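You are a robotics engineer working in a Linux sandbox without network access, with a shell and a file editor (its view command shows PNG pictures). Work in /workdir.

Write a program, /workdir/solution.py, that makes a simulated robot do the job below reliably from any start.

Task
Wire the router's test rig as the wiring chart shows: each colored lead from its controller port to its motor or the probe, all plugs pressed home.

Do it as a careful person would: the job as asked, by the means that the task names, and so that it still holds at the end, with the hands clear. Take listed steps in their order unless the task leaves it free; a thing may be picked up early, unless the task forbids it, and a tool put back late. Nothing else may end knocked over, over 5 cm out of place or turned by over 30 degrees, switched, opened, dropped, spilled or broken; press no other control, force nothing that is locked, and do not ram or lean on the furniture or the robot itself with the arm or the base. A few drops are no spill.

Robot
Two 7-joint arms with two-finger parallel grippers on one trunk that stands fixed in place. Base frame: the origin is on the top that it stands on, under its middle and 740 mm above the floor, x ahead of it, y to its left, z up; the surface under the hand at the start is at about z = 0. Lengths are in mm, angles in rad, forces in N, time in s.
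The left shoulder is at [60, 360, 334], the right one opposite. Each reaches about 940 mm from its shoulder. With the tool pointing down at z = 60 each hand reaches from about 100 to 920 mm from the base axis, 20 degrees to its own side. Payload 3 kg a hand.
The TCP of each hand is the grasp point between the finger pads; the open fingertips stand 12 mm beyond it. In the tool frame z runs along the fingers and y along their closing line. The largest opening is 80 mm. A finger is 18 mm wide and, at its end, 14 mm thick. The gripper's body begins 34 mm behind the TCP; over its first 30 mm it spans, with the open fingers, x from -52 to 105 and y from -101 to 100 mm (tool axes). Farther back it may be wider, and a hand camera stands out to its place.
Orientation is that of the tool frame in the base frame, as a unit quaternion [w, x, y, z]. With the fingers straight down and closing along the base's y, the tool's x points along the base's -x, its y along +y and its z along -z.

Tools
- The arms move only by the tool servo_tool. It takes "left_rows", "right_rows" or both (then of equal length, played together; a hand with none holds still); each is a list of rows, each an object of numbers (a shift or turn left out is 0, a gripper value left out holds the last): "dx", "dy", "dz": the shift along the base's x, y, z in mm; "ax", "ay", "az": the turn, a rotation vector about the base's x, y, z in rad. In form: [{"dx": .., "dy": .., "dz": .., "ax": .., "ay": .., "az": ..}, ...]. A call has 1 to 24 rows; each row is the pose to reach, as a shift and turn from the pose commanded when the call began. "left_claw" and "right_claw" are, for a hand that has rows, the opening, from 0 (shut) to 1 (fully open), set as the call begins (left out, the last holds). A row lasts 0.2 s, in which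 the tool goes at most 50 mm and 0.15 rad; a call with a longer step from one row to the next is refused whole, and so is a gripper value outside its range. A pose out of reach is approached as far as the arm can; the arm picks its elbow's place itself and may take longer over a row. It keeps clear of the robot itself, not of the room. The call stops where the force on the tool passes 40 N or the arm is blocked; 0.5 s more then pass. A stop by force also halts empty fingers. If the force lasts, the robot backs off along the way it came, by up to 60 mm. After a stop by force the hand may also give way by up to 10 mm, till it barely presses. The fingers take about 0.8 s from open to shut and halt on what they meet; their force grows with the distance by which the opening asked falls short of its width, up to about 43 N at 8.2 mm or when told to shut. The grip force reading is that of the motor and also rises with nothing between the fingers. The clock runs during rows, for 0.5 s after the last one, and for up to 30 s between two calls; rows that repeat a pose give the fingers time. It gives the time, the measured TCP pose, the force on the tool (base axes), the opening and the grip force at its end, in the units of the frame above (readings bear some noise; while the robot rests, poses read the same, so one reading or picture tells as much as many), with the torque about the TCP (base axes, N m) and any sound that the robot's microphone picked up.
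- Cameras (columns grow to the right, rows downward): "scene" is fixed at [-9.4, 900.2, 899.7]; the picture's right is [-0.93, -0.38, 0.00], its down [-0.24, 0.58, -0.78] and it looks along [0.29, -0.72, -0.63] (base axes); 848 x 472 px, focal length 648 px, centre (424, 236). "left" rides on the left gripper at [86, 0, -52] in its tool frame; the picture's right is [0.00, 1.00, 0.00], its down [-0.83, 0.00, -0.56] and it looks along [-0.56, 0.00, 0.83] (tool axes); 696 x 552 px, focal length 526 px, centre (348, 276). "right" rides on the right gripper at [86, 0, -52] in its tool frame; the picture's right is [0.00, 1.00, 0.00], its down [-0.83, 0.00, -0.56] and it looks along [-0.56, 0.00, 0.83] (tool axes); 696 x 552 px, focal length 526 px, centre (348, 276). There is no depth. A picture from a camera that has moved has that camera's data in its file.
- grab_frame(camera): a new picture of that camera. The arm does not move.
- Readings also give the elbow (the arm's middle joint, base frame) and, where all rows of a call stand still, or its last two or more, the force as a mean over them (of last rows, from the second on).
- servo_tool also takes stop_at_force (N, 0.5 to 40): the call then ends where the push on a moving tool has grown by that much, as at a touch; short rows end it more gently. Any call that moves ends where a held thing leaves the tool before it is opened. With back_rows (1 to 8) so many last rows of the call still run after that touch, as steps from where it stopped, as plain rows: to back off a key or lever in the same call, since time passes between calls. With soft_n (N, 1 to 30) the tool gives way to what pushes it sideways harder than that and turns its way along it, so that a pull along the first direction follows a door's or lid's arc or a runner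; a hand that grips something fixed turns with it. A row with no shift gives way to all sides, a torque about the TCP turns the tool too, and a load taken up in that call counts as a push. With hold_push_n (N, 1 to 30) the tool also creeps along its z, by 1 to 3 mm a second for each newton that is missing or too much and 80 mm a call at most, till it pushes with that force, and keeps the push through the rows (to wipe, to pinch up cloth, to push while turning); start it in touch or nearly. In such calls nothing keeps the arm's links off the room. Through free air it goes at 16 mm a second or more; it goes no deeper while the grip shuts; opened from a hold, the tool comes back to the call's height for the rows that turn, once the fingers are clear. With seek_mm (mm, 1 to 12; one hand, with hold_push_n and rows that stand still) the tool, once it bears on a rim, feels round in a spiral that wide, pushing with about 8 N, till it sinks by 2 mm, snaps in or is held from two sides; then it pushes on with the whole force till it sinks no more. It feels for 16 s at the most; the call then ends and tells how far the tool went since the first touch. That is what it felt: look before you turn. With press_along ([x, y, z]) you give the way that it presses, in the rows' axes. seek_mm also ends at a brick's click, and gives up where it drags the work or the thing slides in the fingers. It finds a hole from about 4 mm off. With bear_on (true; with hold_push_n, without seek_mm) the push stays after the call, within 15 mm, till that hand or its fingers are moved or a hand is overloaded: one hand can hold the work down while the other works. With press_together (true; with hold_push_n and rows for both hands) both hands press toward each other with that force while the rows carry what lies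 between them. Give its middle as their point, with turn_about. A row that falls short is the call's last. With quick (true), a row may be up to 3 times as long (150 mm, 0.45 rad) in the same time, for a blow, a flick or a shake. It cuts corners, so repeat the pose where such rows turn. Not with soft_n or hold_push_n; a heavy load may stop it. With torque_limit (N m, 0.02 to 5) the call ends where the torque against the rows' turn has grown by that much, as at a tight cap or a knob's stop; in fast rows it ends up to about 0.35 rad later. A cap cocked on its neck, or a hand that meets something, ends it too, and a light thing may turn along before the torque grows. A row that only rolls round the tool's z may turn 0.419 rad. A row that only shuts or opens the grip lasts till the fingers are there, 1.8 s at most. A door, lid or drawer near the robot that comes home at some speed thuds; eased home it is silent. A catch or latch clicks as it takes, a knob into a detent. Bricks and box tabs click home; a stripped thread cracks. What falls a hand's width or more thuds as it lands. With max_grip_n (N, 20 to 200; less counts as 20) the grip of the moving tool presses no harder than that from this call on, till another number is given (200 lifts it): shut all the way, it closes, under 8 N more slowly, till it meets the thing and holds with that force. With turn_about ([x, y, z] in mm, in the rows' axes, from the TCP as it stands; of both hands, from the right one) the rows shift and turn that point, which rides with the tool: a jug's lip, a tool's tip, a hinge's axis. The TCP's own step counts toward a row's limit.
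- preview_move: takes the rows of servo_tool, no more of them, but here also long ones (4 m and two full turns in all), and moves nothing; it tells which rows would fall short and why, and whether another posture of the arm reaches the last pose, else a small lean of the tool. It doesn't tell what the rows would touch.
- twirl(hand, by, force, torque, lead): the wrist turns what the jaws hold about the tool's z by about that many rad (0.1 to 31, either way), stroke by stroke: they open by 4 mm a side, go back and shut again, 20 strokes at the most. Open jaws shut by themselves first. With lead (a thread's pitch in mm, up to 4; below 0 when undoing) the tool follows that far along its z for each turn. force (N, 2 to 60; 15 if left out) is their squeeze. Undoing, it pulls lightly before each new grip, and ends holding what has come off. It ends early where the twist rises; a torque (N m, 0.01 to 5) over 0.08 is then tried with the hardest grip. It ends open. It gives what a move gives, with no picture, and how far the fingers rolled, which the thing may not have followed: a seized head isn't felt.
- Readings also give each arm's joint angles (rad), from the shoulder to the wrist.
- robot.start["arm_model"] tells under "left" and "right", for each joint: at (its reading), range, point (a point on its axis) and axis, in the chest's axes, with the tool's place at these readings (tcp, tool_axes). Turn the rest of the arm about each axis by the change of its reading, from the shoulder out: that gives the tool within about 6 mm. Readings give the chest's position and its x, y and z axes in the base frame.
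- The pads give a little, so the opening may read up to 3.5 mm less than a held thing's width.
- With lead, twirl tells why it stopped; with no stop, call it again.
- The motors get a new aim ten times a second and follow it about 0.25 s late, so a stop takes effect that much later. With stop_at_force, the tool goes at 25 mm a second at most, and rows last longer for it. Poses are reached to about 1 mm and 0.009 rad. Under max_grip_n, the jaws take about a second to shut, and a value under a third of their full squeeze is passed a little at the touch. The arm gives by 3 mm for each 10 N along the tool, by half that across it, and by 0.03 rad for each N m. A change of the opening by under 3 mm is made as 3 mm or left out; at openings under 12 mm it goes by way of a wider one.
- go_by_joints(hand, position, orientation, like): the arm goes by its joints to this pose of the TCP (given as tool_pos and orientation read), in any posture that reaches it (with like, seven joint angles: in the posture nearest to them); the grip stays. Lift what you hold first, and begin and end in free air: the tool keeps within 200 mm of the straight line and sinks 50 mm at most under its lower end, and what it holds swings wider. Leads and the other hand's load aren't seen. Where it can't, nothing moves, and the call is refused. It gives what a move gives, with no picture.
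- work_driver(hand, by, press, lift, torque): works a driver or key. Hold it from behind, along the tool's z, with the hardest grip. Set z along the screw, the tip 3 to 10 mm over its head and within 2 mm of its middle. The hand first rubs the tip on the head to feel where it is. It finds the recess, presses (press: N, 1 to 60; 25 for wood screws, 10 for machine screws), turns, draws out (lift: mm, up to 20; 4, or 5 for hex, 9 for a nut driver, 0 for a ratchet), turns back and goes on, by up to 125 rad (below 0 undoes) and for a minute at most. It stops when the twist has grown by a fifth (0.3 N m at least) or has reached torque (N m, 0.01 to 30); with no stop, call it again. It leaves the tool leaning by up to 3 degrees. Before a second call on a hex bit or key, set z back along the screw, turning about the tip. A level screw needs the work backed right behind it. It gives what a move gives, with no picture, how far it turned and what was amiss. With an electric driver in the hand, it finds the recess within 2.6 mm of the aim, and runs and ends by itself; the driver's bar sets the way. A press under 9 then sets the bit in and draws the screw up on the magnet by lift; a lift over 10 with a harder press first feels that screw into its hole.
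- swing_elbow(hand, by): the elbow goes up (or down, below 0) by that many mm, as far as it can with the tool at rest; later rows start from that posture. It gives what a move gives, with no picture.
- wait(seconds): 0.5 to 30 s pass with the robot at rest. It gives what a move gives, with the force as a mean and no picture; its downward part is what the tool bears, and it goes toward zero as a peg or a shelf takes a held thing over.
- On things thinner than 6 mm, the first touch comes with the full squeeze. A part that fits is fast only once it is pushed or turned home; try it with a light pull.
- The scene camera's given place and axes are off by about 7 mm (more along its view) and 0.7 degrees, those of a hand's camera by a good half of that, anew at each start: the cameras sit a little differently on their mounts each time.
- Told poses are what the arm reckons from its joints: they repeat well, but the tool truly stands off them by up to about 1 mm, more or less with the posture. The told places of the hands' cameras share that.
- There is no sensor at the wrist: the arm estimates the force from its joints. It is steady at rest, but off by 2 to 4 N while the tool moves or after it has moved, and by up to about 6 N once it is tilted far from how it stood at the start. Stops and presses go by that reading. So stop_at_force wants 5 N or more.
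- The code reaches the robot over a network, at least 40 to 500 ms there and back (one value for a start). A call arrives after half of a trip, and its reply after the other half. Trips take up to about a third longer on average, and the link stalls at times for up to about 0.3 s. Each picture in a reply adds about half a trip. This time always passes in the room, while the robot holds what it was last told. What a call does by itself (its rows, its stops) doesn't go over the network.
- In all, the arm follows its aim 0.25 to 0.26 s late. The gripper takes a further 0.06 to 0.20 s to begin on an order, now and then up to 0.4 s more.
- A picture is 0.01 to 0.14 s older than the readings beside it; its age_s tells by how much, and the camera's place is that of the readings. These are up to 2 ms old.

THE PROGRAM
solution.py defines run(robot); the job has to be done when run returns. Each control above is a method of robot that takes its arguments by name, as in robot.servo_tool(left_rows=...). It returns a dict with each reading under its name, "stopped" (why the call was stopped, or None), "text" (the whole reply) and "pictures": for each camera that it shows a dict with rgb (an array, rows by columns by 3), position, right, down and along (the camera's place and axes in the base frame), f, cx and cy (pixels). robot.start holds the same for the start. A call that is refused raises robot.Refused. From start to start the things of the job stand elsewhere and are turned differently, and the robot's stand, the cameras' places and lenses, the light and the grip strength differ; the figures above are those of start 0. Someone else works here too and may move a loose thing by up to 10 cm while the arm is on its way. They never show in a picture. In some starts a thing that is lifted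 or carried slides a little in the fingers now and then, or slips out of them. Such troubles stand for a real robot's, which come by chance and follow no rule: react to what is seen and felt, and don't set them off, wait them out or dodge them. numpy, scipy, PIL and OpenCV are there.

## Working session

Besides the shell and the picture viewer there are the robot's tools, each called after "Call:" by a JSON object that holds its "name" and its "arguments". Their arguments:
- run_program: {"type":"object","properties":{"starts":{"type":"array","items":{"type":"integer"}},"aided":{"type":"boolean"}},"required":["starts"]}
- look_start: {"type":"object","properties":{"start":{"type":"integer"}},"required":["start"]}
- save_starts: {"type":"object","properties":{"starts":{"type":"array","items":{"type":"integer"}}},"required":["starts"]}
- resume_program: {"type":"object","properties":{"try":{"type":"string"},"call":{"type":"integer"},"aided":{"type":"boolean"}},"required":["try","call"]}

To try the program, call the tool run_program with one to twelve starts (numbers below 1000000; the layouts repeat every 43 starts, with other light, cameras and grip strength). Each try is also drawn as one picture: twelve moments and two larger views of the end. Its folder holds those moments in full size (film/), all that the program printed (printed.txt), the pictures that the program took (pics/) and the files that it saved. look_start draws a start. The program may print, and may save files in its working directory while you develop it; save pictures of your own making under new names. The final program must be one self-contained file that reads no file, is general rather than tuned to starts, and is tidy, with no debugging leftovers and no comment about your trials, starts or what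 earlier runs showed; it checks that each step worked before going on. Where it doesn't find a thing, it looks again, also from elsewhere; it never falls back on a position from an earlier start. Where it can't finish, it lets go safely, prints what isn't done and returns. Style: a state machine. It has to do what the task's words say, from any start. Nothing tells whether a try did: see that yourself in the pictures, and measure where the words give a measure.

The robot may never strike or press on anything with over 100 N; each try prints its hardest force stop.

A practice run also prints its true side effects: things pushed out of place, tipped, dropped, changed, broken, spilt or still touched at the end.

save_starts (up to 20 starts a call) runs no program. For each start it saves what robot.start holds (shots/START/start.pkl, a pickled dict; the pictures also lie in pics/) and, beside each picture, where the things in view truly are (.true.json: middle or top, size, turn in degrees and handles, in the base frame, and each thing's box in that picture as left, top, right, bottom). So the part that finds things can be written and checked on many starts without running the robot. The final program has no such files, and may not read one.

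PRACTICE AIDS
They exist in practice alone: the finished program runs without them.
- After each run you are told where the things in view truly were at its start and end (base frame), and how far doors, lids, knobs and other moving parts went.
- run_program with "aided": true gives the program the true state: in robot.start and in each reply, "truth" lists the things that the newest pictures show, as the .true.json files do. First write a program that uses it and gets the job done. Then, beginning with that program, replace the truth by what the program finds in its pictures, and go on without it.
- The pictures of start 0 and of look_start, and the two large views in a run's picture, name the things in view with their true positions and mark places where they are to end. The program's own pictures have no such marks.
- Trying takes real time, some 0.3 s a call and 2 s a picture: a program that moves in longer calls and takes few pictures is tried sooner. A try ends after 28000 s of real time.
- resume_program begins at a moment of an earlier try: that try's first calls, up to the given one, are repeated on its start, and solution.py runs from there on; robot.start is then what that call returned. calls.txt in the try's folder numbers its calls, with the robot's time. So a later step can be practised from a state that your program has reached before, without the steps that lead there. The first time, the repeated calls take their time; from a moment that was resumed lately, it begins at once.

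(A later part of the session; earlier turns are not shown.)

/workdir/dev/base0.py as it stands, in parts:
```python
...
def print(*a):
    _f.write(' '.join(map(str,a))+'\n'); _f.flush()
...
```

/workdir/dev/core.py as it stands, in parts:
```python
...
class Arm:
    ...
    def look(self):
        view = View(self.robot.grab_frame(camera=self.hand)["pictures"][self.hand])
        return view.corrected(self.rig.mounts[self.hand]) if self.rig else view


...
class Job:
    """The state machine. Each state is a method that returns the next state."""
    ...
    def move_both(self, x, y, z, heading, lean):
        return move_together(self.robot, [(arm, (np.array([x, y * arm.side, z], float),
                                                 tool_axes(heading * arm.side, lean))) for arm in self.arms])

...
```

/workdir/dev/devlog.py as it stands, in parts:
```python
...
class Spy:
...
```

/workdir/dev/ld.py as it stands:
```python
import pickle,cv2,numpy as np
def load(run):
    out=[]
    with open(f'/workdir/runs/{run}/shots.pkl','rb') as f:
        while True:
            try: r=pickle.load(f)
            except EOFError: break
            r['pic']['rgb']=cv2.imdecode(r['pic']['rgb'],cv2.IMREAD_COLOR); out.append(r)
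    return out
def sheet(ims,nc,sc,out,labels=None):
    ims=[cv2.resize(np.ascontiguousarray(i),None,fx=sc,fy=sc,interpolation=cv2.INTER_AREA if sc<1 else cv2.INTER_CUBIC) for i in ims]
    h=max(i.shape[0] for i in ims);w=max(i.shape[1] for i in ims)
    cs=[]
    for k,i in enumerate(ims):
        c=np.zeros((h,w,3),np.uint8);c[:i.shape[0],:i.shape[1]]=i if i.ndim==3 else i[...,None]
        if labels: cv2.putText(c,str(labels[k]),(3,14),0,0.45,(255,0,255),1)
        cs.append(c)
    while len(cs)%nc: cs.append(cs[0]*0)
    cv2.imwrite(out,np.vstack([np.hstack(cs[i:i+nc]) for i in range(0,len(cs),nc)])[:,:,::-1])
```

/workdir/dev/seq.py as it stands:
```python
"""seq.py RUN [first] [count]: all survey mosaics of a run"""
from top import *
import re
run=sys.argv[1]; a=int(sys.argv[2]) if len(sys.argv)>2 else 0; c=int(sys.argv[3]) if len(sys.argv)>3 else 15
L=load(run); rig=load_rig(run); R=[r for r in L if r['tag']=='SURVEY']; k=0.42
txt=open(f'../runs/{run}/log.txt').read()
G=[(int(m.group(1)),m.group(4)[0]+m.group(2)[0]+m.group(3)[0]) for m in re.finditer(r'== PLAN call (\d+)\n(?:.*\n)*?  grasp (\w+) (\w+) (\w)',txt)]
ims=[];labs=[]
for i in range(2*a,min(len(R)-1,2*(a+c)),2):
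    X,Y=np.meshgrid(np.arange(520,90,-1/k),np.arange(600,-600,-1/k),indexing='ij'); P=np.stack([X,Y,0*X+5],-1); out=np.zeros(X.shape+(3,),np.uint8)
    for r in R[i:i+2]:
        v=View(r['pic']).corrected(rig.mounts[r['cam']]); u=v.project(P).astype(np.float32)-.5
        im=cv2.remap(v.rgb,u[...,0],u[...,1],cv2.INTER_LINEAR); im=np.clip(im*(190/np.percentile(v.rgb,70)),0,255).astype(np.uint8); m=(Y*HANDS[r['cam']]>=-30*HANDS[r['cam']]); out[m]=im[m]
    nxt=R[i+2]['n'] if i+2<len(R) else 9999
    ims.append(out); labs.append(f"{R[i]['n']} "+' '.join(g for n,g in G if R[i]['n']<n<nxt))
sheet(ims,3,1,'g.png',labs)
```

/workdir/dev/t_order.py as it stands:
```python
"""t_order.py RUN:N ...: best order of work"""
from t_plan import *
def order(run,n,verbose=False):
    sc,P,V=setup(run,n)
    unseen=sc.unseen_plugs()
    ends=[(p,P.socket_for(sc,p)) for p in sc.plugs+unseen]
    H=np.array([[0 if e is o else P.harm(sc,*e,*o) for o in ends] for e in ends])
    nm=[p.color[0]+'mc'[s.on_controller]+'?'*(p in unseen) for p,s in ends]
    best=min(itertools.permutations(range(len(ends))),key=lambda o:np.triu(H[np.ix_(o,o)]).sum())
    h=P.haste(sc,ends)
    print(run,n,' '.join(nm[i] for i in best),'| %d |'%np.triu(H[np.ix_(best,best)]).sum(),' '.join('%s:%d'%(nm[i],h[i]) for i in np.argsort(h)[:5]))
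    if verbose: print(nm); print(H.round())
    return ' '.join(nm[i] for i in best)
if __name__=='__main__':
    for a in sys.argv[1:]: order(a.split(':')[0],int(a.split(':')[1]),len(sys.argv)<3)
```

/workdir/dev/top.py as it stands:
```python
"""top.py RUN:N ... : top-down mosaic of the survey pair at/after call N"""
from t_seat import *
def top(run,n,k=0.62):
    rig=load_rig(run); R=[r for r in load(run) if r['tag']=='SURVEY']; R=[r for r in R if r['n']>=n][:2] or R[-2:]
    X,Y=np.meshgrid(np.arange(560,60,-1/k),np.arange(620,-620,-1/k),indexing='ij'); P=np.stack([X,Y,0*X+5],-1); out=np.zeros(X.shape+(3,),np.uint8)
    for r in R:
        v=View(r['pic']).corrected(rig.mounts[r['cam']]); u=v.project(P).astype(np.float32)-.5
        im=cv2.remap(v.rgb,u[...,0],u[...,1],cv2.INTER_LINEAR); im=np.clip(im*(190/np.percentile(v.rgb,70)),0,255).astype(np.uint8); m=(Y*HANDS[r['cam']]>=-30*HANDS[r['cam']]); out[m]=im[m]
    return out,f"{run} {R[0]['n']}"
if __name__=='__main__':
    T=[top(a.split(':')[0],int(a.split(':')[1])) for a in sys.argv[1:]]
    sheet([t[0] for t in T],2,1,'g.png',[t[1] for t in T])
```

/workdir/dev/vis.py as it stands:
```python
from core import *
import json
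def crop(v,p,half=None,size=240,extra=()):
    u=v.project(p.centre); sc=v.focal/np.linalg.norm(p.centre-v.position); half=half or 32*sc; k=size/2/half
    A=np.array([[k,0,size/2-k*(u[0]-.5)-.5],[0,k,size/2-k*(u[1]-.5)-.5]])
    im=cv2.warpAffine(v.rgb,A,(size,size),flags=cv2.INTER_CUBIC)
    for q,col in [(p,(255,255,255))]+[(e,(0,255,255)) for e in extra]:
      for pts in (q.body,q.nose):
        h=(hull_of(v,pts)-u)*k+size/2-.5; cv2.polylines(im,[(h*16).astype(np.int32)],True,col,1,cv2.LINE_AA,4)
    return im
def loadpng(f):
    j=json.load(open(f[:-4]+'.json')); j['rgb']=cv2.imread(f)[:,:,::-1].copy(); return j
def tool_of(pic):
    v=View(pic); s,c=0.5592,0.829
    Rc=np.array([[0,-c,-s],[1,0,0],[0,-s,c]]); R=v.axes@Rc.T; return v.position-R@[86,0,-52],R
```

Call:
{"name": "run_program", "arguments": {"starts": [213,139,43,45,47,48,49,51,52,54,55,56], "aided": true}}

```text
start 213: the program ran to its end; ended at 1045 s after 534 calls; force stops 1, the hardest at 40 N; side effects: none; picture: runs/037_start213/film.png
truly, at the start (base frame, mm): green lead middle [241.0, 87.0, 3.0]; green plug middle [234.0, 395.0, 8.0], turned 1.0 degrees; green plug middle [248.0, -221.0, 8.0], turned -179.0 degrees; yellow lead middle [395.0, 164.0, 4.0]; yellow plug middle [444.0, 467.0, 7.0], turned -12.0 degrees; yellow plug middle [365.0, -140.0, 8.0], turned -177.0 degrees; red lead middle [427.0, -110.0, 37.0]; red plug middle [620.0, -134.0, 19.0], turned 176.0 degrees; red plug middle [321.0, -331.0, 8.0], turned 173.0 degrees; blue lead middle [400.0, 35.0, 4.0]; blue plug middle [447.0, 338.0, 8.0], turned -16.0 degrees; blue plug middle [376.0, -272.0, 8.0], turned 176.0 degrees; wiring chart middle [732.0, 33.0, 133.0], turned -89.0 degrees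; calculator middle [680.0, 630.0, 10.0], turned -102.0 degrees
truly, at the end (base frame, mm): green lead middle [316.0, 240.0, 19.0]; green plug middle [458.0, 405.0, 46.0], turned -90.0 degrees; green plug middle [458.0, 96.0, 46.0], turned -90.0 degrees; yellow lead middle [331.0, -10.0, 21.0]; yellow plug middle [457.0, -7.0, 47.0], turned -91.0 degrees; yellow plug middle [458.0, -140.0, 46.0], turned -91.0 degrees; red lead middle [340.0, -48.0, 22.0]; red plug middle [458.0, 148.0, 46.0], turned -90.0 degrees; red plug middle [458.0, -265.0, 46.0], turned -90.0 degrees; blue lead middle [365.0, 135.0, 22.0]; blue plug middle [458.0, 280.0, 47.0], turned 90.0 degrees; blue plug middle [458.0, 44.0, 47.0], turned -91.0 degrees
 ?r@44 bEx ?r@81 bSbx+ ?r@122 yS+ ?r@161 rHAULx rSbx+ gSbx+ rSbx+ yE!GRAS@290 yE yEx!WITH@343 yE!GRAS@357 yE ySx+ bE bS+ gE ?@508 gS+ | t=1043.6 real 1700

start 139: the program ran to its end; ended at 1560 s after 811 calls; force stops 1, the hardest at 40 N; side effects: none; picture: runs/037_start139/film.png
truly, at the start (base frame, mm): green lead middle [204.0, -76.0, 3.0]; green plug middle [203.0, 231.0, 8.0], turned 0.0 degrees; yellow lead middle [429.0, -32.0, 4.0]; yellow plug middle [462.0, 274.0, 7.0], turned 1.0 degrees; yellow plug middle [397.0, -338.0, 7.0], turned 173.0 degrees; red lead middle [447.0, 74.0, 3.0]; red plug middle [427.0, 380.0, 8.0], turned 1.0 degrees; red plug middle [456.0, -232.0, 8.0], turned -177.0 degrees; blue lead middle [372.0, -100.0, 3.0]; blue plug middle [436.0, 201.0, 12.0], turned -14.0 degrees; wiring chart middle [716.0, 84.0, 133.0], turned -91.0 degrees
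truly, at the end (base frame, mm): green lead middle [314.0, 148.0, 19.0]; green plug middle [458.0, 305.0, 46.0], turned -90.0 degrees; green plug middle [458.0, -4.0, 46.0], turned -91.0 degrees; yellow lead middle [363.0, -184.0, 32.0]; yellow plug middle [457.0, -108.0, 47.0], turned -88.0 degrees; yellow plug middle [458.0, -240.0, 46.0], turned -113.0 degrees; red lead middle [403.0, -126.0, 16.0]; red plug middle [458.0, 48.0, 46.0], turned -91.0 degrees; red plug middle [458.0, -365.0, 46.0], turned 90.0 degrees; blue lead middle [324.0, 18.0, 20.0]; blue plug middle [458.0, 180.0, 46.0], turned -90.0 degrees; blue plug middle [458.0, -56.0, 46.0], turned -89.0 degrees
 bE bEx bSbx+ yEx ySbx+ rE rSbx+ yS+ bCx bSx+ RESEAT(yc)@300+ gCx RESEAT(yc)@345+ RESEAT(yc)@364+ gSbx+ gCx gSbx+ ?@478 CLEAR_WAY(ym)@483!PULL@488 rEx rS+ yCx yCx!WITH@591 yCx yCx!WITH@623 yCx yCx yCx yCx CLEAR_WAY(yc)@715!PULL@720 ySx+ yCx ySx+ | t=1559.6 real 2560

start 43: the program ran to its end; ended at 719 s after 434 calls; force stops 0; side effects: none; picture: runs/037_start43/film.png
truly, at the start (base frame, mm): green lead middle [246.0, -100.0, 3.0]; green plug middle [225.0, 205.0, 8.0], turned 5.0 degrees; green plug middle [282.0, -405.0, 8.0], turned -174.0 degrees; yellow lead middle [260.0, -52.0, 4.0]; yellow plug middle [249.0, 248.0, 7.0], turned 14.0 degrees; yellow plug middle [181.0, -342.0, 7.0], turned 160.0 degrees; red lead middle [407.0, -161.0, 4.0]; red plug middle [332.0, 123.0, 8.0], turned -3.0 degrees; red plug middle [441.0, -448.0, 8.0], turned 163.0 degrees; blue lead middle [415.0, -55.0, 3.0]; blue plug middle [454.0, 250.0, 8.0], turned -6.0 degrees; blue plug middle [386.0, -359.0, 8.0], turned -176.0 degrees; wiring chart middle [718.0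, -138.0, 133.0], turned -88.0 degrees; calculator middle [680.0, 530.0, 10.0], turned -102.0 degrees
truly, at the end (base frame, mm): green lead middle [315.0, 140.0, 21.0]; green plug middle [458.0, 305.0, 46.0], turned -90.0 degrees; green plug middle [458.0, -5.0, 46.0], turned -89.0 degrees; yellow lead middle [332.0, -103.0, 22.0]; yellow plug middle [458.0, -108.0, 46.0], turned -90.0 degrees; yellow plug middle [458.0, -240.0, 46.0], turned -90.0 degrees; red lead middle [338.0, -157.0, 18.0]; red plug middle [458.0, 47.0, 46.0], turned -89.0 degrees; red plug middle [458.0, -365.0, 46.0], turned -90.0 degrees; blue lead middle [312.0, 75.0, 17.0]; blue plug middle [458.0, 180.0, 46.0], turned -91.0 degrees; blue plug middle [458.0, -56.0, 45.0], turned -90.0 degrees
 rS+ bE bSbx+ ySbx+ gSx+ ?@167 rE ?@197 rS+ ?@227 bE ?@258 bR-1!WITH@268 bSx+ ?@299 gE!INSP@305 ?@316 gEx gSx+ ?y@383 yCx ySbx+ | t=718.7 real 1265

start 45: the program ran to its end; ended at 557 s after 340 calls; force stops 0; side effects: none; picture: runs/037_start45/film.png
truly, at the start (base frame, mm): green lead middle [226.0, -105.0, 3.0]; green plug middle [215.0, 203.0, 8.0], turned 2.0 degrees; green plug middle [238.0, -413.0, 8.0], turned -178.0 degrees; yellow lead middle [315.0, 52.0, 3.0]; yellow plug middle [284.0, -254.0, 7.0], turned 174.0 degrees; red lead middle [342.0, -158.0, 3.0]; red plug middle [355.0, 150.0, 8.0], turned -2.0 degrees; red plug middle [331.0, -466.0, 8.0], turned 178.0 degrees; blue lead middle [451.0, 35.0, 3.0]; blue plug middle [468.0, 342.0, 8.0], turned -3.0 degrees; blue plug middle [435.0, -273.0, 8.0], turned 177.0 degrees; wiring chart middle [725.0, -82.0, 133.0], turned -92.0 degrees
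truly, at the end (base frame, mm): green lead middle [313.0, 100.0, 21.0]; green plug middle [458.0, 255.0, 46.0], turned -90.0 degrees; green plug middle [458.0, -54.0, 46.0], turned -90.0 degrees; yellow lead middle [312.0, -185.0, 20.0]; yellow plug middle [458.0, -158.0, 46.0], turned -91.0 degrees; yellow plug middle [458.0, -290.0, 46.0], turned -90.0 degrees; red lead middle [338.0, -205.0, 19.0]; red plug middle [458.0, -2.0, 46.0], turned -89.0 degrees; red plug middle [458.0, -415.0, 46.0], turned -90.0 degrees; blue lead middle [311.0, 25.0, 18.0]; blue plug middle [458.0, 130.0, 46.0], turned -90.0 degrees; blue plug middle [458.0, -106.0, 46.0], turned -90.0 degrees
 rS+ bEx bSbx+ ySbx+ bS+ ySx+ rS+ gE gSx+ gE gSx+ | t=556.6 real 983

start 47: the program ran to its end; ended at 700 s after 426 calls; force stops 0; side effects: none; picture: runs/037_start47/film.png
truly, at the start (base frame, mm): green lead middle [223.0, -55.0, 3.0]; green plug middle [247.0, 252.0, 8.0], turned -4.0 degrees; green plug middle [200.0, -363.0, 8.0], turned 176.0 degrees; yellow lead middle [393.0, -39.0, 3.0]; yellow plug middle [354.0, 264.0, 7.0], turned 7.0 degrees; yellow plug middle [443.0, -341.0, 7.0], turned -172.0 degrees; red lead middle [419.0, -109.0, 4.0]; red plug middle [412.0, 194.0, 8.0], turned -7.0 degrees; red plug middle [400.0, -412.0, 8.0], turned 170.0 degrees; blue lead middle [430.0, 19.0, 4.0]; blue plug middle [458.0, 324.0, 8.0], turned -6.0 degrees; blue plug middle [387.0, -284.0, 8.0], turned 174.0 degrees; wiring chart middle [719.0, -30.0, 133.0], turned -93.0 degrees
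truly, at the end (base frame, mm): green lead middle [313.0, 154.0, 22.0]; green plug middle [458.0, 305.0, 46.0], turned -90.0 degrees; green plug middle [458.0, -4.0, 46.0], turned -90.0 degrees; yellow lead middle [306.0, -148.0, 18.0]; yellow plug middle [458.0, -108.0, 46.0], turned -90.0 degrees; yellow plug middle [458.0, -240.0, 46.0], turned -90.0 degrees; red lead middle [337.0, -158.0, 22.0]; red plug middle [458.0, 47.0, 46.0], turned -89.0 degrees; red plug middle [458.0, -365.0, 46.0], turned -90.0 degrees; blue lead middle [310.0, 71.0, 17.0]; blue plug middle [458.0, 180.0, 46.0], turned -91.0 degrees; blue plug middle [458.0, -56.0, 46.0], turned -90.0 degrees
 bE bSbx+ ySbx+ rEx rSbx+ bE bSxe+ yCx ySx+ rE rS+ gCx gS+ gE gS+ | t=699.6 real 1231

start 48: the program ran to its end; ended at 666 s after 410 calls; force stops 0; side effects: none; picture: runs/037_start48/film.png
truly, at the start (base frame, mm): green lead middle [239.0, -182.0, 3.0]; green plug middle [240.0, 126.0, 8.0], turned 0.0 degrees; green plug middle [238.0, -490.0, 8.0], turned 180.0 degrees; yellow lead middle [326.0, 15.0, 4.0]; yellow plug middle [396.0, 311.0, 7.0], turned -19.0 degrees; yellow plug middle [275.0, -286.0, 7.0], turned 169.0 degrees; red lead middle [378.0, 69.0, 3.0]; red plug middle [333.0, 372.0, 8.0], turned 3.0 degrees; red plug middle [425.0, -234.0, 8.0], turned -172.0 degrees; blue lead middle [369.0, -59.0, 4.0]; blue plug middle [430.0, 242.0, 8.0], turned -11.0 degrees; blue plug middle [345.0, -365.0, 8.0], turned 180.0 degrees; wiring chart middle [711.0, -13.0, 133.0], turned -89.0 degrees
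truly, at the end (base frame, mm): green lead middle [313.0, 150.0, 21.0]; green plug middle [458.0, 305.0, 46.0], turned -90.0 degrees; green plug middle [458.0, -4.0, 46.0], turned -90.0 degrees; yellow lead middle [303.0, -166.0, 20.0]; yellow plug middle [458.0, -108.0, 46.0], turned -90.0 degrees; yellow plug middle [458.0, -240.0, 46.0], turned -90.0 degrees; red lead middle [339.0, -154.0, 20.0]; red plug middle [458.0, 48.0, 46.0], turned -90.0 degrees; red plug middle [458.0, -365.0, 46.0], turned -91.0 degrees; blue lead middle [310.0, 64.0, 17.0]; blue plug middle [458.0, 180.0, 46.0], turned -90.0 degrees; blue plug middle [458.0, -56.0, 46.0], turned -89.0 degrees
 bSbx+ yEx ySbx+ rSbx+ bCx bSx+ yC yE ?@249 yS+ gE gSx+ gSx+ rE rS+ | t=665.2 real 1149

start 49: the program ran to its end; ended at 801 s after 376 calls; force stops 0; side effects: none; picture: runs/037_start49/film.png
truly, at the start (base frame, mm): green lead middle [208.0, -48.0, 3.0]; green plug middle [255.0, -352.0, 8.0], turned -171.0 degrees; yellow lead middle [287.0, 20.0, 3.0]; yellow plug middle [262.0, 327.0, 7.0], turned 5.0 degrees; yellow plug middle [313.0, -286.0, 7.0], turned -175.0 degrees; red lead middle [392.0, -120.0, 3.0]; red plug middle [433.0, 183.0, 8.0], turned -8.0 degrees; red plug middle [343.0, -419.0, 8.0], turned 179.0 degrees; blue lead middle [373.0, -39.0, 4.0]; blue plug middle [374.0, 269.0, 8.0], turned 2.0 degrees; blue plug middle [403.0, -341.0, 8.0], turned -163.0 degrees; wiring chart middle [730.0, -51.0, 133.0], turned -90.0 degrees
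truly, at the end (base frame, mm): green lead middle [314.0, 157.0, 22.0]; green plug middle [458.0, 305.0, 46.0], turned -90.0 degrees; green plug middle [458.0, -4.0, 46.0], turned -90.0 degrees; yellow lead middle [304.0, -154.0, 21.0]; yellow plug middle [458.0, -108.0, 46.0], turned -90.0 degrees; yellow plug middle [458.0, -240.0, 46.0], turned -90.0 degrees; red lead middle [338.0, -157.0, 19.0]; red plug middle [458.0, 48.0, 46.0], turned -90.0 degrees; red plug middle [458.0, -365.0, 46.0], turned -90.0 degrees; blue lead middle [317.0, 45.0, 19.0]; blue plug middle [458.0, 180.0, 46.0], turned -90.0 degrees; blue plug middle [458.0, -56.0, 46.0], turned -89.0 degrees
 rEx rSbx+ bEx bSbx+ ySbx+ bEx bSbx+ ySx+ gEx gSx+ rS+ gCx gSx+ | t=799.2 real 1185

start 51: the program ran to its end; ended at 654 s after 359 calls; force stops 0; side effects: none; picture: runs/037_start51/film.png
truly, at the start (base frame, mm): green lead middle [220.0, -86.0, 3.0]; green plug middle [151.0, 214.0, 8.0], turned 13.0 degrees; green plug middle [289.0, -386.0, 8.0], turned -167.0 degrees; yellow lead middle [374.0, 54.0, 4.0]; yellow plug middle [428.0, 356.0, 7.0], turned -7.0 degrees; yellow plug middle [317.0, -248.0, 7.0], turned 169.0 degrees; red lead middle [405.0, 52.0, 4.0]; red plug middle [345.0, 354.0, 8.0], turned 15.0 degrees; red plug middle [450.0, -250.0, 8.0], turned -170.0 degrees; blue lead middle [393.0, -33.0, 3.0]; blue plug middle [336.0, 268.0, 8.0], turned 9.0 degrees; blue plug middle [440.0, -336.0, 8.0], turned -172.0 degrees; wiring chart middle [721.0, -45.0, 133.0], turned -94.0 degrees
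truly, at the end (base frame, mm): green lead middle [325.0, 116.0, 19.0]; green plug middle [458.0, 305.0, 45.0], turned -90.0 degrees; green plug middle [458.0, -4.0, 46.0], turned -90.0 degrees; yellow lead middle [318.0, -124.0, 23.0]; yellow plug middle [458.0, -108.0, 47.0], turned -90.0 degrees; yellow plug middle [458.0, -240.0, 46.0], turned -90.0 degrees; red lead middle [356.0, -140.0, 20.0]; red plug middle [458.0, 48.0, 46.0], turned -90.0 degrees; red plug middle [458.0, -365.0, 47.0], turned -91.0 degrees; blue lead middle [360.0, 2.0, 23.0]; blue plug middle [458.0, 180.0, 46.0], turned 90.0 degrees; blue plug middle [458.0, -56.0, 46.0], turned -89.0 degrees
 rSbx+ bEx!WITH@62 gSx+ bE bSbxe+ ySbx+ yEx ySbx+ bSbx+ rE rS+ gCx gSx+ | t=653.0 real 1119

start 52: the program ran to its end; ended at 748 s after 406 calls; force stops 0; side effects: none; picture: runs/037_start52/film.png
truly, at the start (base frame, mm): green lead middle [257.0, -59.0, 3.0]; green plug middle [305.0, -364.0, 8.0], turned -171.0 degrees; yellow lead middle [327.0, 178.0, 3.0]; yellow plug middle [312.0, -130.0, 7.0], turned 177.0 degrees; red lead middle [452.0, 12.0, 3.0]; red plug middle [458.0, 320.0, 8.0], turned -1.0 degrees; red plug middle [447.0, -296.0, 8.0], turned 179.0 degrees; blue lead middle [366.0, -6.0, 3.0]; blue plug middle [379.0, 302.0, 8.0], turned -2.0 degrees; blue plug middle [353.0, -313.0, 8.0], turned 178.0 degrees; wiring chart middle [719.0, 131.0, 133.0], turned -89.0 degrees; calculator middle [680.0, 630.0, 10.0], turned -102.0 degrees
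truly, at the end (base frame, mm): green lead middle [315.0, 236.0, 22.0]; green plug middle [458.0, 405.0, 47.0], turned -90.0 degrees; green plug middle [458.0, 96.0, 46.0], turned -90.0 degrees; yellow lead middle [299.0, -70.0, 33.0]; yellow plug middle [458.0, -8.0, 46.0], turned -90.0 degrees; yellow plug middle [458.0, -140.0, 46.0], turned 90.0 degrees; red lead middle [342.0, -58.0, 18.0]; red plug middle [458.0, 148.0, 46.0], turned -90.0 degrees; red plug middle [458.0, -265.0, 46.0], turned -90.0 degrees; blue lead middle [310.0, 159.0, 19.0]; blue plug middle [458.0, 280.0, 46.0], turned -90.0 degrees; blue plug middle [458.0, 43.0, 46.0], turned -89.0 degrees
 bSbx+ yS+ yS+ gSbx!CARR@127 rEx rSbx+ bE bS+ gSbx+ rEx rSbx+ gCx gEx gS+ | t=746.9 real 1232

start 54: the program ran to its end; ended at 619 s after 365 calls; force stops 0; side effects: none; picture: runs/037_start54/film.png
truly, at the start (base frame, mm): green lead middle [261.0, 143.0, 3.0]; green plug middle [257.0, 450.0, 8.0], turned 1.0 degrees; green plug middle [264.0, -166.0, 8.0], turned -179.0 degrees; yellow lead middle [411.0, 210.0, 4.0]; yellow plug middle [338.0, 506.0, 7.0], turned 9.0 degrees; yellow plug middle [451.0, -90.0, 7.0], turned 175.0 degrees; red lead middle [357.0, -6.0, 3.0]; red plug middle [328.0, 301.0, 8.0], turned 5.0 degrees; red plug middle [386.0, -312.0, 8.0], turned -175.0 degrees; blue lead middle [398.0, 115.0, 3.0]; blue plug middle [394.0, 422.0, 8.0], turned 11.0 degrees; blue plug middle [403.0, -191.0, 8.0], turned -177.0 degrees; wiring chart middle [716.0, 16.0, 133.0], turned -91.0 degrees
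truly, at the end (base frame, mm): green lead middle [313.0, 253.0, 21.0]; green plug middle [458.0, 405.0, 46.0], turned -90.0 degrees; green plug middle [458.0, 96.0, 46.0], turned -90.0 degrees; yellow lead middle [363.0, 4.0, 30.0]; yellow plug middle [458.0, -8.0, 46.0], turned -90.0 degrees; yellow plug middle [458.0, -140.0, 46.0], turned -90.0 degrees; red lead middle [340.0, -53.0, 19.0]; red plug middle [458.0, 148.0, 47.0], turned -89.0 degrees; red plug middle [458.0, -265.0, 46.0], turned -90.0 degrees; blue lead middle [312.0, 172.0, 17.0]; blue plug middle [458.0, 280.0, 46.0], turned -90.0 degrees; blue plug middle [458.0, 44.0, 46.0], turned -90.0 degrees
 gSbx+ bEx bSbx+ yS+ yEx yS+ rSbx+ bS+ rE rSbx+ gE ?@339 gS+ | t=617.8 real 1034

start 55: the program ran to its end; ended at 607 s after 388 calls; force stops 0; side effects: none; picture: runs/037_start55/film.png
truly, at the start (base frame, mm): green lead middle [266.0, -92.0, 4.0]; green plug middle [259.0, 212.0, 8.0], turned -1.0 degrees; green plug middle [274.0, -395.0, 8.0], turned 173.0 degrees; yellow lead middle [259.0, -112.0, 4.0]; yellow plug middle [303.0, 192.0, 8.0], turned 174.0 degrees; yellow plug middle [185.0, -411.0, 8.0], turned -17.0 degrees; red lead middle [427.0, -99.0, 3.0]; red plug middle [418.0, 207.0, 8.0], turned -2.0 degrees; red plug middle [441.0, -406.0, 8.0], turned -178.0 degrees; blue lead middle [430.0, 5.0, 7.0]; blue plug middle [448.0, 305.0, 8.0], turned 14.0 degrees; blue plug middle [380.0, -292.0, 8.0], turned -178.0 degrees; wiring chart middle [719.0, -46.0, 133.0], turned -92.0 degrees; calculator middle [680.0, 530.0, 10.0], turned -102.0 degrees
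truly, at the end (base frame, mm): green lead middle [313.0, 150.0, 21.0]; green plug middle [458.0, 305.0, 46.0], turned -90.0 degrees; green plug middle [458.0, -4.0, 46.0], turned -90.0 degrees; yellow lead middle [299.0, -180.0, 24.0]; yellow plug middle [458.0, -108.0, 46.0], turned 90.0 degrees; yellow plug middle [458.0, -240.0, 46.0], turned 91.0 degrees; red lead middle [338.0, -156.0, 20.0]; red plug middle [458.0, 48.0, 46.0], turned -90.0 degrees; red plug middle [458.0, -365.0, 46.0], turned -90.0 degrees; blue lead middle [309.0, 72.0, 17.0]; blue plug middle [458.0, 180.0, 46.0], turned -90.0 degrees; blue plug middle [458.0, -56.0, 45.0], turned -90.0 degrees
 bE bSbx+ ySbx+ rEx rSbx+ gSx+ bE rE bSx+ gSx+ rS+ yE ?@362 yS+ | t=606.6 real 1019

start 56: the program ran to its end; ended at 740 s after 432 calls; force stops 0; side effects: none; picture: runs/037_start56/film.png
truly, at the start (base frame, mm): green lead middle [203.0, 40.0, 3.0]; green plug middle [249.0, 344.0, 8.0], turned -9.0 degrees; yellow lead middle [305.0, 130.0, 3.0]; yellow plug middle [292.0, 438.0, 7.0], turned 2.0 degrees; yellow plug middle [319.0, -177.0, 7.0], turned -178.0 degrees; red lead middle [396.0, -17.0, 4.0]; red plug middle [448.0, 285.0, 8.0], turned -13.0 degrees; red plug middle [362.0, -323.0, 8.0], turned 172.0 degrees; blue lead middle [412.0, 92.0, 3.0]; blue plug middle [371.0, 394.0, 8.0], turned 5.0 degrees; blue plug middle [453.0, -212.0, 8.0], turned -173.0 degrees; wiring chart middle [724.0, 79.0, 133.0], turned -88.0 degrees
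truly, at the end (base frame, mm): green lead middle [313.0, 253.0, 20.0]; green plug middle [458.0, 405.0, 46.0], turned -90.0 degrees; green plug middle [458.0, 96.0, 46.0], turned -90.0 degrees; yellow lead middle [302.0, -67.0, 20.0]; yellow plug middle [458.0, -8.0, 46.0], turned -90.0 degrees; yellow plug middle [458.0, -140.0, 46.0], turned -90.0 degrees; red lead middle [339.0, -56.0, 18.0]; red plug middle [458.0, 148.0, 46.0], turned -89.0 degrees; red plug middle [458.0, -265.0, 46.0], turned -90.0 degrees; blue lead middle [377.0, 172.0, 19.0]; blue plug middle [458.0, 280.0, 46.0], turned -90.0 degrees; blue plug middle [458.0, 44.0, 47.0], turned -89.0 degrees
 bEx!WITH@41 bR-1!GRAS@50 bEx!WITH@67 rEx rSbx+ bE bSx!CARR@161 bS+ ySbx+ rSbx+ ySbx+ bS+ gCx gSbx+ gE ?@406 gS+ | t=739.2 real 1172
```

```bash
cd /workdir/dev; cp -r src src_037; for r in 037_start213 037_start139 033_start93; do echo "#### $r"; grep -n -B7 -A4 "passed 40\|over 40\|40 N" ../runs/$r/log.txt | cut -c1-420 | head -30; done
```

```text
#### 037_start213
400-   #284 servo t=608.6 l n=16 [398.7, 372.9, 85.5] F [0.3, -0.8, 1.6] w 41.0 j [2.0, -0.0, -2.1, 3.0, -0.2, 0.0, -3.2]   
401-   #285 pic left
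402-  grasp ENDS left y(440.9,373.8,7.5 h80 p-0.00 r0.00 s0.94) [433.56 375.06  22.53] lean 0.28 cost 48 -> the controller's PROBE port y(442,372,8 h80 t90) y(458,-140,46 h-1 t90)
403-== GRASP call 285
404-   #286 servo t=611.4 l n=2 [433.7, 375.0, 84.8] F [0.6, -0.2, -0.9] w 41.0 j [2.6, -0.1, -2.8, 2.9, -0.2, -0.2, -3.3]   
405-   #287 servo t=614.2 l n=10 [433.9, 375.1, 38.2] F [1.1, -0.8, 0.2] w 41.0 j [2.7, -0.4, -2.8, 2.9, 0.1, -0.4, -3.5] {'stop_at_force': 12}  
406-   #288 servo t=616.3 l n=6 [433.0, 375.2, 23.2] F [0.6, 1.2, 1.1] w 41.0 j [2.7, -0.4, -2.8, 2.9, 0.2, -0.4, -3.6] {'stop_at_force': 6}  
407:   #289 servo t=617.9 l n=1 [432.9, 375.2, 24.2] F [0.2, -0.2, 1.6] w 0.0 j [2.7, -0.4, -2.8, 2.9, 0.2, -0.4, -3.6]  stopped in row 1 (left hand): the force on the tool passed its limit at 40 N (the readings are from after the  
408-   #290 servo t=619.2 l n=2 [432.9, 375.3, 30.3] F [0.5, 0.0, 0.7] w 0.0 j [2.7, -0.4, -2.8, 2.9, 0.2, -0.4, -3.6] {'stop_at_force': 8}  
409-  FAILED in GRASP
410-== RELEASE call 290
411-   #291 servo t=620.8 l n=1 [433.0, 375.2, 30.2] F [0.4, 0.0, 0.7] w 40.7 j [2.7, -0.4, -2.8, 2.9, 0.2, -0.4, -3.6]   
#### 037_start139
56-   #37 servo t=48.4 r n=1 [320.5, -405.5, 23.5] F [-1.0, -2.0, 5.1] w 30.8 j [-0.1, 0.2, -0.0, 2.9, 0.1, 0.3, -0.0]   
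57-== SET_DOWN call 37
58-   #38 servo t=49.6 r n=3 [319.5, -405.0, 69.1] F [0.7, -0.4, -0.8] w 30.8 j [-0.1, -0.0, -0.1, 3.0, 0.0, 0.5, 0.0]   
59-   #41 servo t=52.8 r n=7 [334.8, -379.3, 69.5] F [0.2, -0.5, 0.3] w 30.8 j [-0.1, 0.0, -0.0, 2.9, 0.0, 0.5, 0.0]   
60-   #42 servo t=53.8 r n=2 [334.7, -379.9, 32.5] F [0.6, -0.5, 1.0] w 30.8 j [-0.1, 0.2, -0.0, 2.9, 0.1, 0.4, 0.0]   
61-   #43 servo t=55.1 r n=4 [334.0, -379.8, 23.5] F [-0.8, 0.9, 2.6] w 30.8 j [-0.1, 0.2, -0.0, 2.9, 0.1, 0.3, 0.0] {'stop_at_force': 6}  
62-== RELEASE call 43
63:   #44 servo t=56.1 r n=1 [333.9, -379.8, 23.8] F [0.4, -1.1, 0.1] w 40.9 j [-0.1, 0.2, -0.0, 2.9, 0.1, 0.3, 0.0]  stopped in row 1 (right hand): the force on the tool passed its limit at 40 N (the readings are from after the 
64-== SURVEY call 44
65-   #45 servo t=57.3 r n=3 [333.6, -380.0, 80.3] F [0.5, 0.1, -1.0] w 37.8 j [-0.1, -0.0, -0.0, 2.9, 0.0, 0.5, 0.0]   
66-   #47 servo t=62.0 r n=20 [399.0, -377.3, 295.9] F [-0.4, -0.2, 0.0] w 37.8 j [0.2, -0.7, -0.2, 2.8, -0.4, 0.9, -1.4]   
67-   #48 servo t=65.2 r n=13 [414.5, -375.7, 380.2] F [0.3, 1.5, -1.4] w 37.8 j [0.7, -1.1, -0.7, 2.7, -0.4, 1.0, -2.8]   
#### 033_start93
154-   #113 servo t=183.0 l n=6 [381.7, 198.0, 84.9] F [3.1, 1.7, 0.6] w 40.6 j [0.1, 0.1, 0.3, 2.7, 0.2, 0.6, 0.4]   
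155-   #114 pic left
156-  grasp ENDS left r(376.7,197.6,7.5 h98 p-0.00 r0.00 s0.95) [384.08 198.7   22.61] lean 0.28 cost 33 -> the controller's X port r(377,197,8 h98 t90) r(314,-414,8 h-101 t90)
157-== GRASP call 114
158-   #115 servo t=184.6 l n=1 [384.0, 198.0, 84.8] F [-0.2, 1.5, -0.2] w 40.6 j [0.1, 0.1, 0.3, 2.7, 0.2, 0.6, 0.4]   
159-   #116 servo t=187.2 l n=10 [383.6, 198.8, 38.4] F [0.4, 1.1, 1.1] w 40.6 j [0.1, 0.3, 0.3, 2.7, 0.1, 0.5, 0.4] {'stop_at_force': 12}  
160-   #117 servo t=189.1 l n=6 [384.9, 198.2, 23.1] F [-0.8, 0.9, -0.8] w 40.6 j [0.1, 0.3, 0.3, 2.6, 0.1, 0.4, 0.4] {'stop_at_force': 6}  
161:   #118 servo t=190.0 l n=1 [384.8, 198.2, 23.1] F [-1.1, 0.4, -0.9] w 30.9 j [0.1, 0.3, 0.3, 2.6, 0.1, 0.4, 0.4]  stopped in row 1 (left hand): the force on the tool passed its limit at 40 N (the readings are from after the  
162-== SET_DOWN call 118
163-   #119 servo t=191.3 l n=3 [384.3, 198.8, 70.0] F [0.5, 0.3, -0.6] w 31.8 j [0.1, 0.2, 0.3, 2.7, 0.2, 0.6, 0.4]   
164-   #122 servo t=194.9 l n=5 [358.0, 224.4, 70.2] F [1.1, 0.4, 0.2] w 31.8 j [0.1, 0.1, 0.3, 2.8, 0.2, 0.5, 0.3]   
165-   #123 servo t=196.0 l n=2 [358.4, 224.2, 33.3] F [0.1, -0.1, 0.2] w 31.8 j [0.1, 0.2, 0.3, 2.8, 0.2, 0.4, 0.4]   
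```

```bash
cd /workdir/dev && python3 seq.py 037_start139 0 24 && grep -n "== SURVEY" ../runs/037_start139/log.txt | head -8 | tr '\n' ' '; python3 t_order.py 037_start139:98;  python3 t_plan.py 8 037_start139:98
```

```text
34:== SURVEY call 21 64:== SURVEY call 44 98:== SURVEY call 73 138:== SURVEY call 102 169:== SURVEY call 128 208:== SURVEY call 157 238:== SURVEY call 183 277:== SURVEY call 212 037_start139 98 yc rc bm ym gc rm gm | 476 | yc:0 ym:46 gc:74 bm:89 rc:96
['rc', 'bm', 'rm', 'gm', 'ym', 'gc', 'yc']
[[  0.  80.   0.   0.   0.   0.  97.]
 [100.   0.   0.   7.   0.   0. 150.]
 [106.  23.   0.   0. 308.   9.   0.]
 [179.  65.   0.   0.   0. 134. 250.]
 [  0.  17. 297.   0.   0.   0.  30.]
 [ 40.   0.   0.   0.   0.   0.  35.]
 [  0.  80.  13.   0.   0.   0.   0.]]
037_start139 98 [] 00010000
   yellow [463. 276.]   PROBE ctl ENDS   right [453. 276.] 47 -> [318. 296.] 20 5.1s
   yellow [463. 276.]   PROBE ctl ENDS   left [453. 276.] 51 -> [291.  65.] 41 7.2s
   yellow [ 397. -339.]   PROBE  ENDS   left [ 390. -338.] 39 -> [ 321. -310.] 16 8.7s
   yellow [ 397. -339.]   PROBE  ENDS   right [ 402. -339.] 36 -> [ 356. -341.] 29 8.7s
   yellow [ 397. -339.]   PROBE  ENDS   right [ 392. -338.] 50 -> [ 349. -338.] 37 10.2s
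   red [427. 380.]   X ctl ENDS   left [432. 380.] 39 -> [356. 358.] 36 12.1s
   green [ 205. -385.]   Y ctl ENDS   right [ 219. -385.] 73 -> [ 327. -353.] 17 12.4s
   red [427. 380.]   X ctl ENDS   left [422. 380.] 43 -> [327. 355.] 42 12.4s
```

View /workdir/dev/g.png

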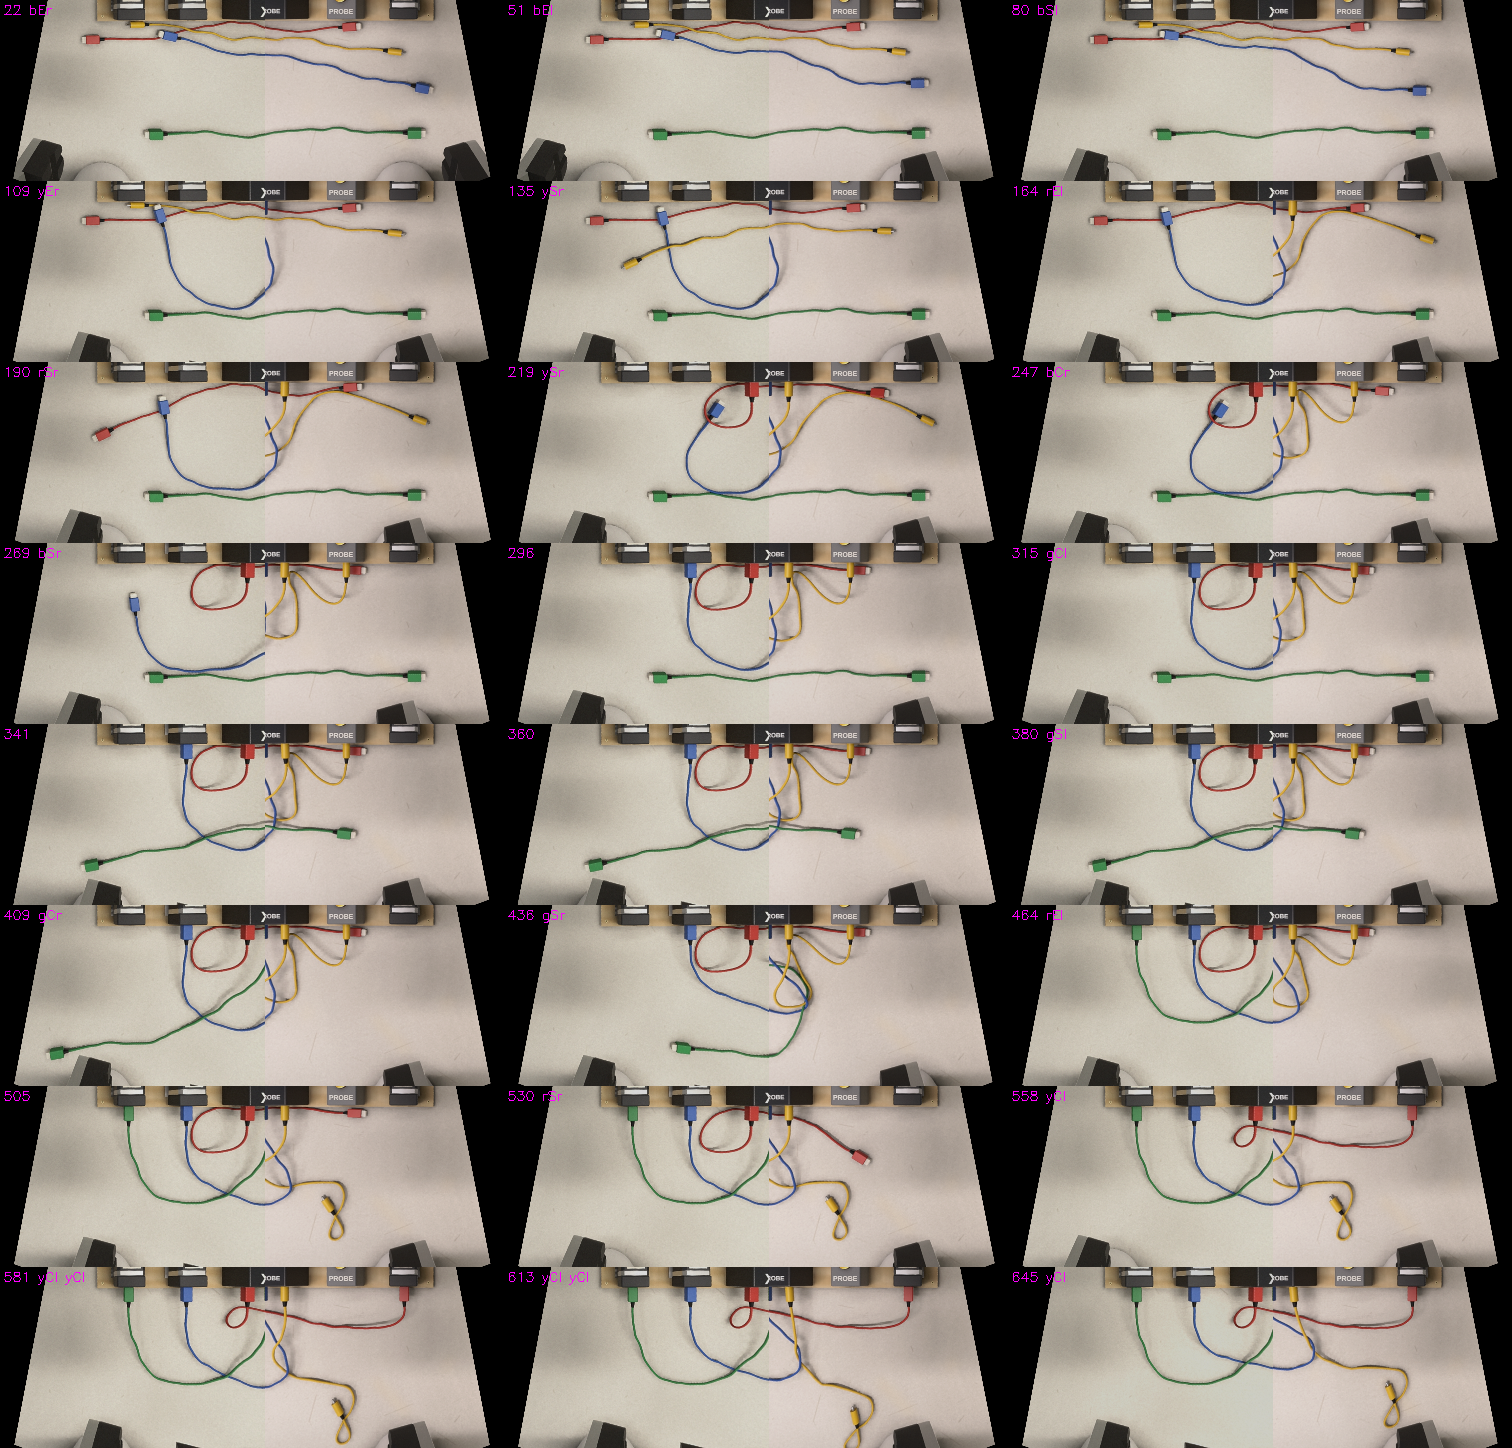

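```bash
cd /workdir/dev && python3 - <<'E'
from t_seat import *
R=load('037_start43')
print([(r['n'],r['tag'],r['cam']) for r in R[:30]])
st=pickle.load(open('../shots/0/start.pkl','rb'))
ims=[st['pictures'][c]['rgb'] for c in ('scene','left','right')]+[R[i]['pic']['rgb'] for i in (0,1,10)]
sheet(ims,3,0.75,'g.png')
E
```

```text
[(3, 'LOCATE_RIG', 'left'), (4, 'LOCATE_RIG', 'right'), (6, 'LOCATE_RIG', 'left'), (7, 'LOCATE_RIG', 'right'), (9, 'LOCATE_RIG', 'left'), (10, 'LOCATE_RIG', 'right'), (12, 'LOCATE_RIG', 'left'), (13, 'LOCATE_RIG', 'right'), (15, 'LOCATE_RIG', 'left'), (16, 'LOCATE_RIG', 'right'), (18, 'LOCATE_RIG', 'left'), (19, 'LOCATE_RIG', 'right'), (22, 'SURVEY', 'left'), (23, 'SURVEY', 'right'), (29, 'INSPECT', 'left'), (38, 'MEASURE', 'left'), (48, 'SURVEY', 'left'), (49, 'SURVEY', 'right'), (56, 'INSPECT', 'right'), (75, 'SURVEY', 'left'), (76, 'SURVEY', 'right'), (83, 'INSPECT', 'left'), (92, 'MEASURE', 'left'), (103, 'SURVEY', 'left'), (104, 'SURVEY', 'right'), (111, 'INSPECT', 'right'), (120, 'MEASURE', 'right'), (132, 'SURVEY', 'left'), (133, 'SURVEY', 'right'), (143, 'INSPECT', 'left')]
```

View /workdir/dev/g.png

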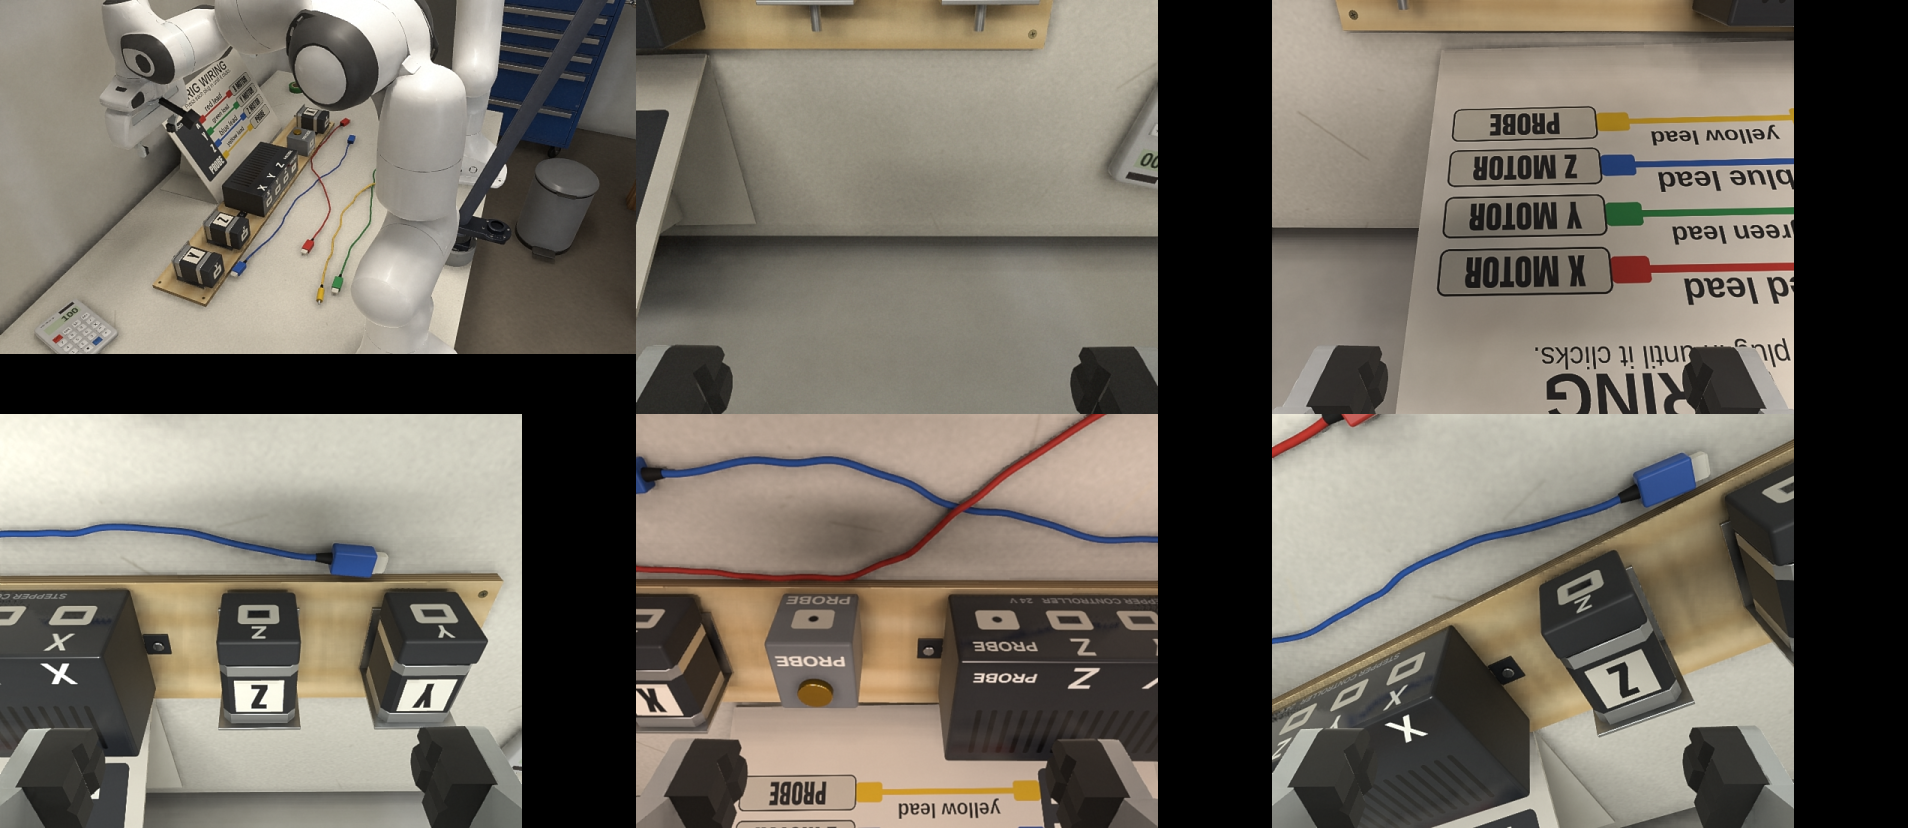

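```bash
cd /workdir/dev && cat exp.sh; cat > x_chart.py <<'E'
def run(robot):
    robot = Spy(robot); job = Job(robot)
    job.move_both(420, 230, max(340, *(arm.position[2] for arm in job.arms)), np.pi, 0)
    for x, y, z, swing, lean in [(420, 230, 330, 0.0, 0.35), (420, 160, 280, -0.3, 0.45), (430, 300, 250, -0.5, 0.5)]:
        ok = job.move_both(x, y, z, np.pi + swing, -lean)
        print(ok, [a.position.round().tolist() for a in job.arms])
        for arm in job.arms: arm.look()
E
(cat core.py devlog.py x_chart.py) > ../solution.py
```

```text
#!/bin/bash
# exp.sh RUN body.py : solution.py = core + logging + rig of RUN + body (defines exp(robot, job))
cd /workdir; cat dev/src/*.py > dev/core.py
python3 - "$1" <<'P' > /tmp/embed.py
import pickle,sys,numpy as np
run=sys.argv[1]; r=pickle.load(open(f'/workdir/runs/{run}/rig.pkl','rb'))
s=pickle.load(open('/workdir/shots/0/start.pkl','rb'))
print('_RIG=',repr(pickle.dumps(r))); print('_MODEL=',repr(pickle.dumps(s['arm_model'])))
print('''
def make_job(robot):
    robot.start.setdefault('arm_model', _pk.loads(_MODEL))
    job = Job(robot); rig = Rig.__new__(Rig); rig.__dict__.update(_pk.loads(_RIG))
    rig.sockets = [Socket(*s) for s in rig.sockets]; job.rig = rig; job.planner = Planner(job.arms, rig)
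    for a in job.arms: a.rig = rig
    return job
''')
P
cat dev/core.py dev/devlog.py dev/tail_log.py /tmp/embed.py dev/$2 > solution.py; python3 -m py_compile solution.py && echo built
```

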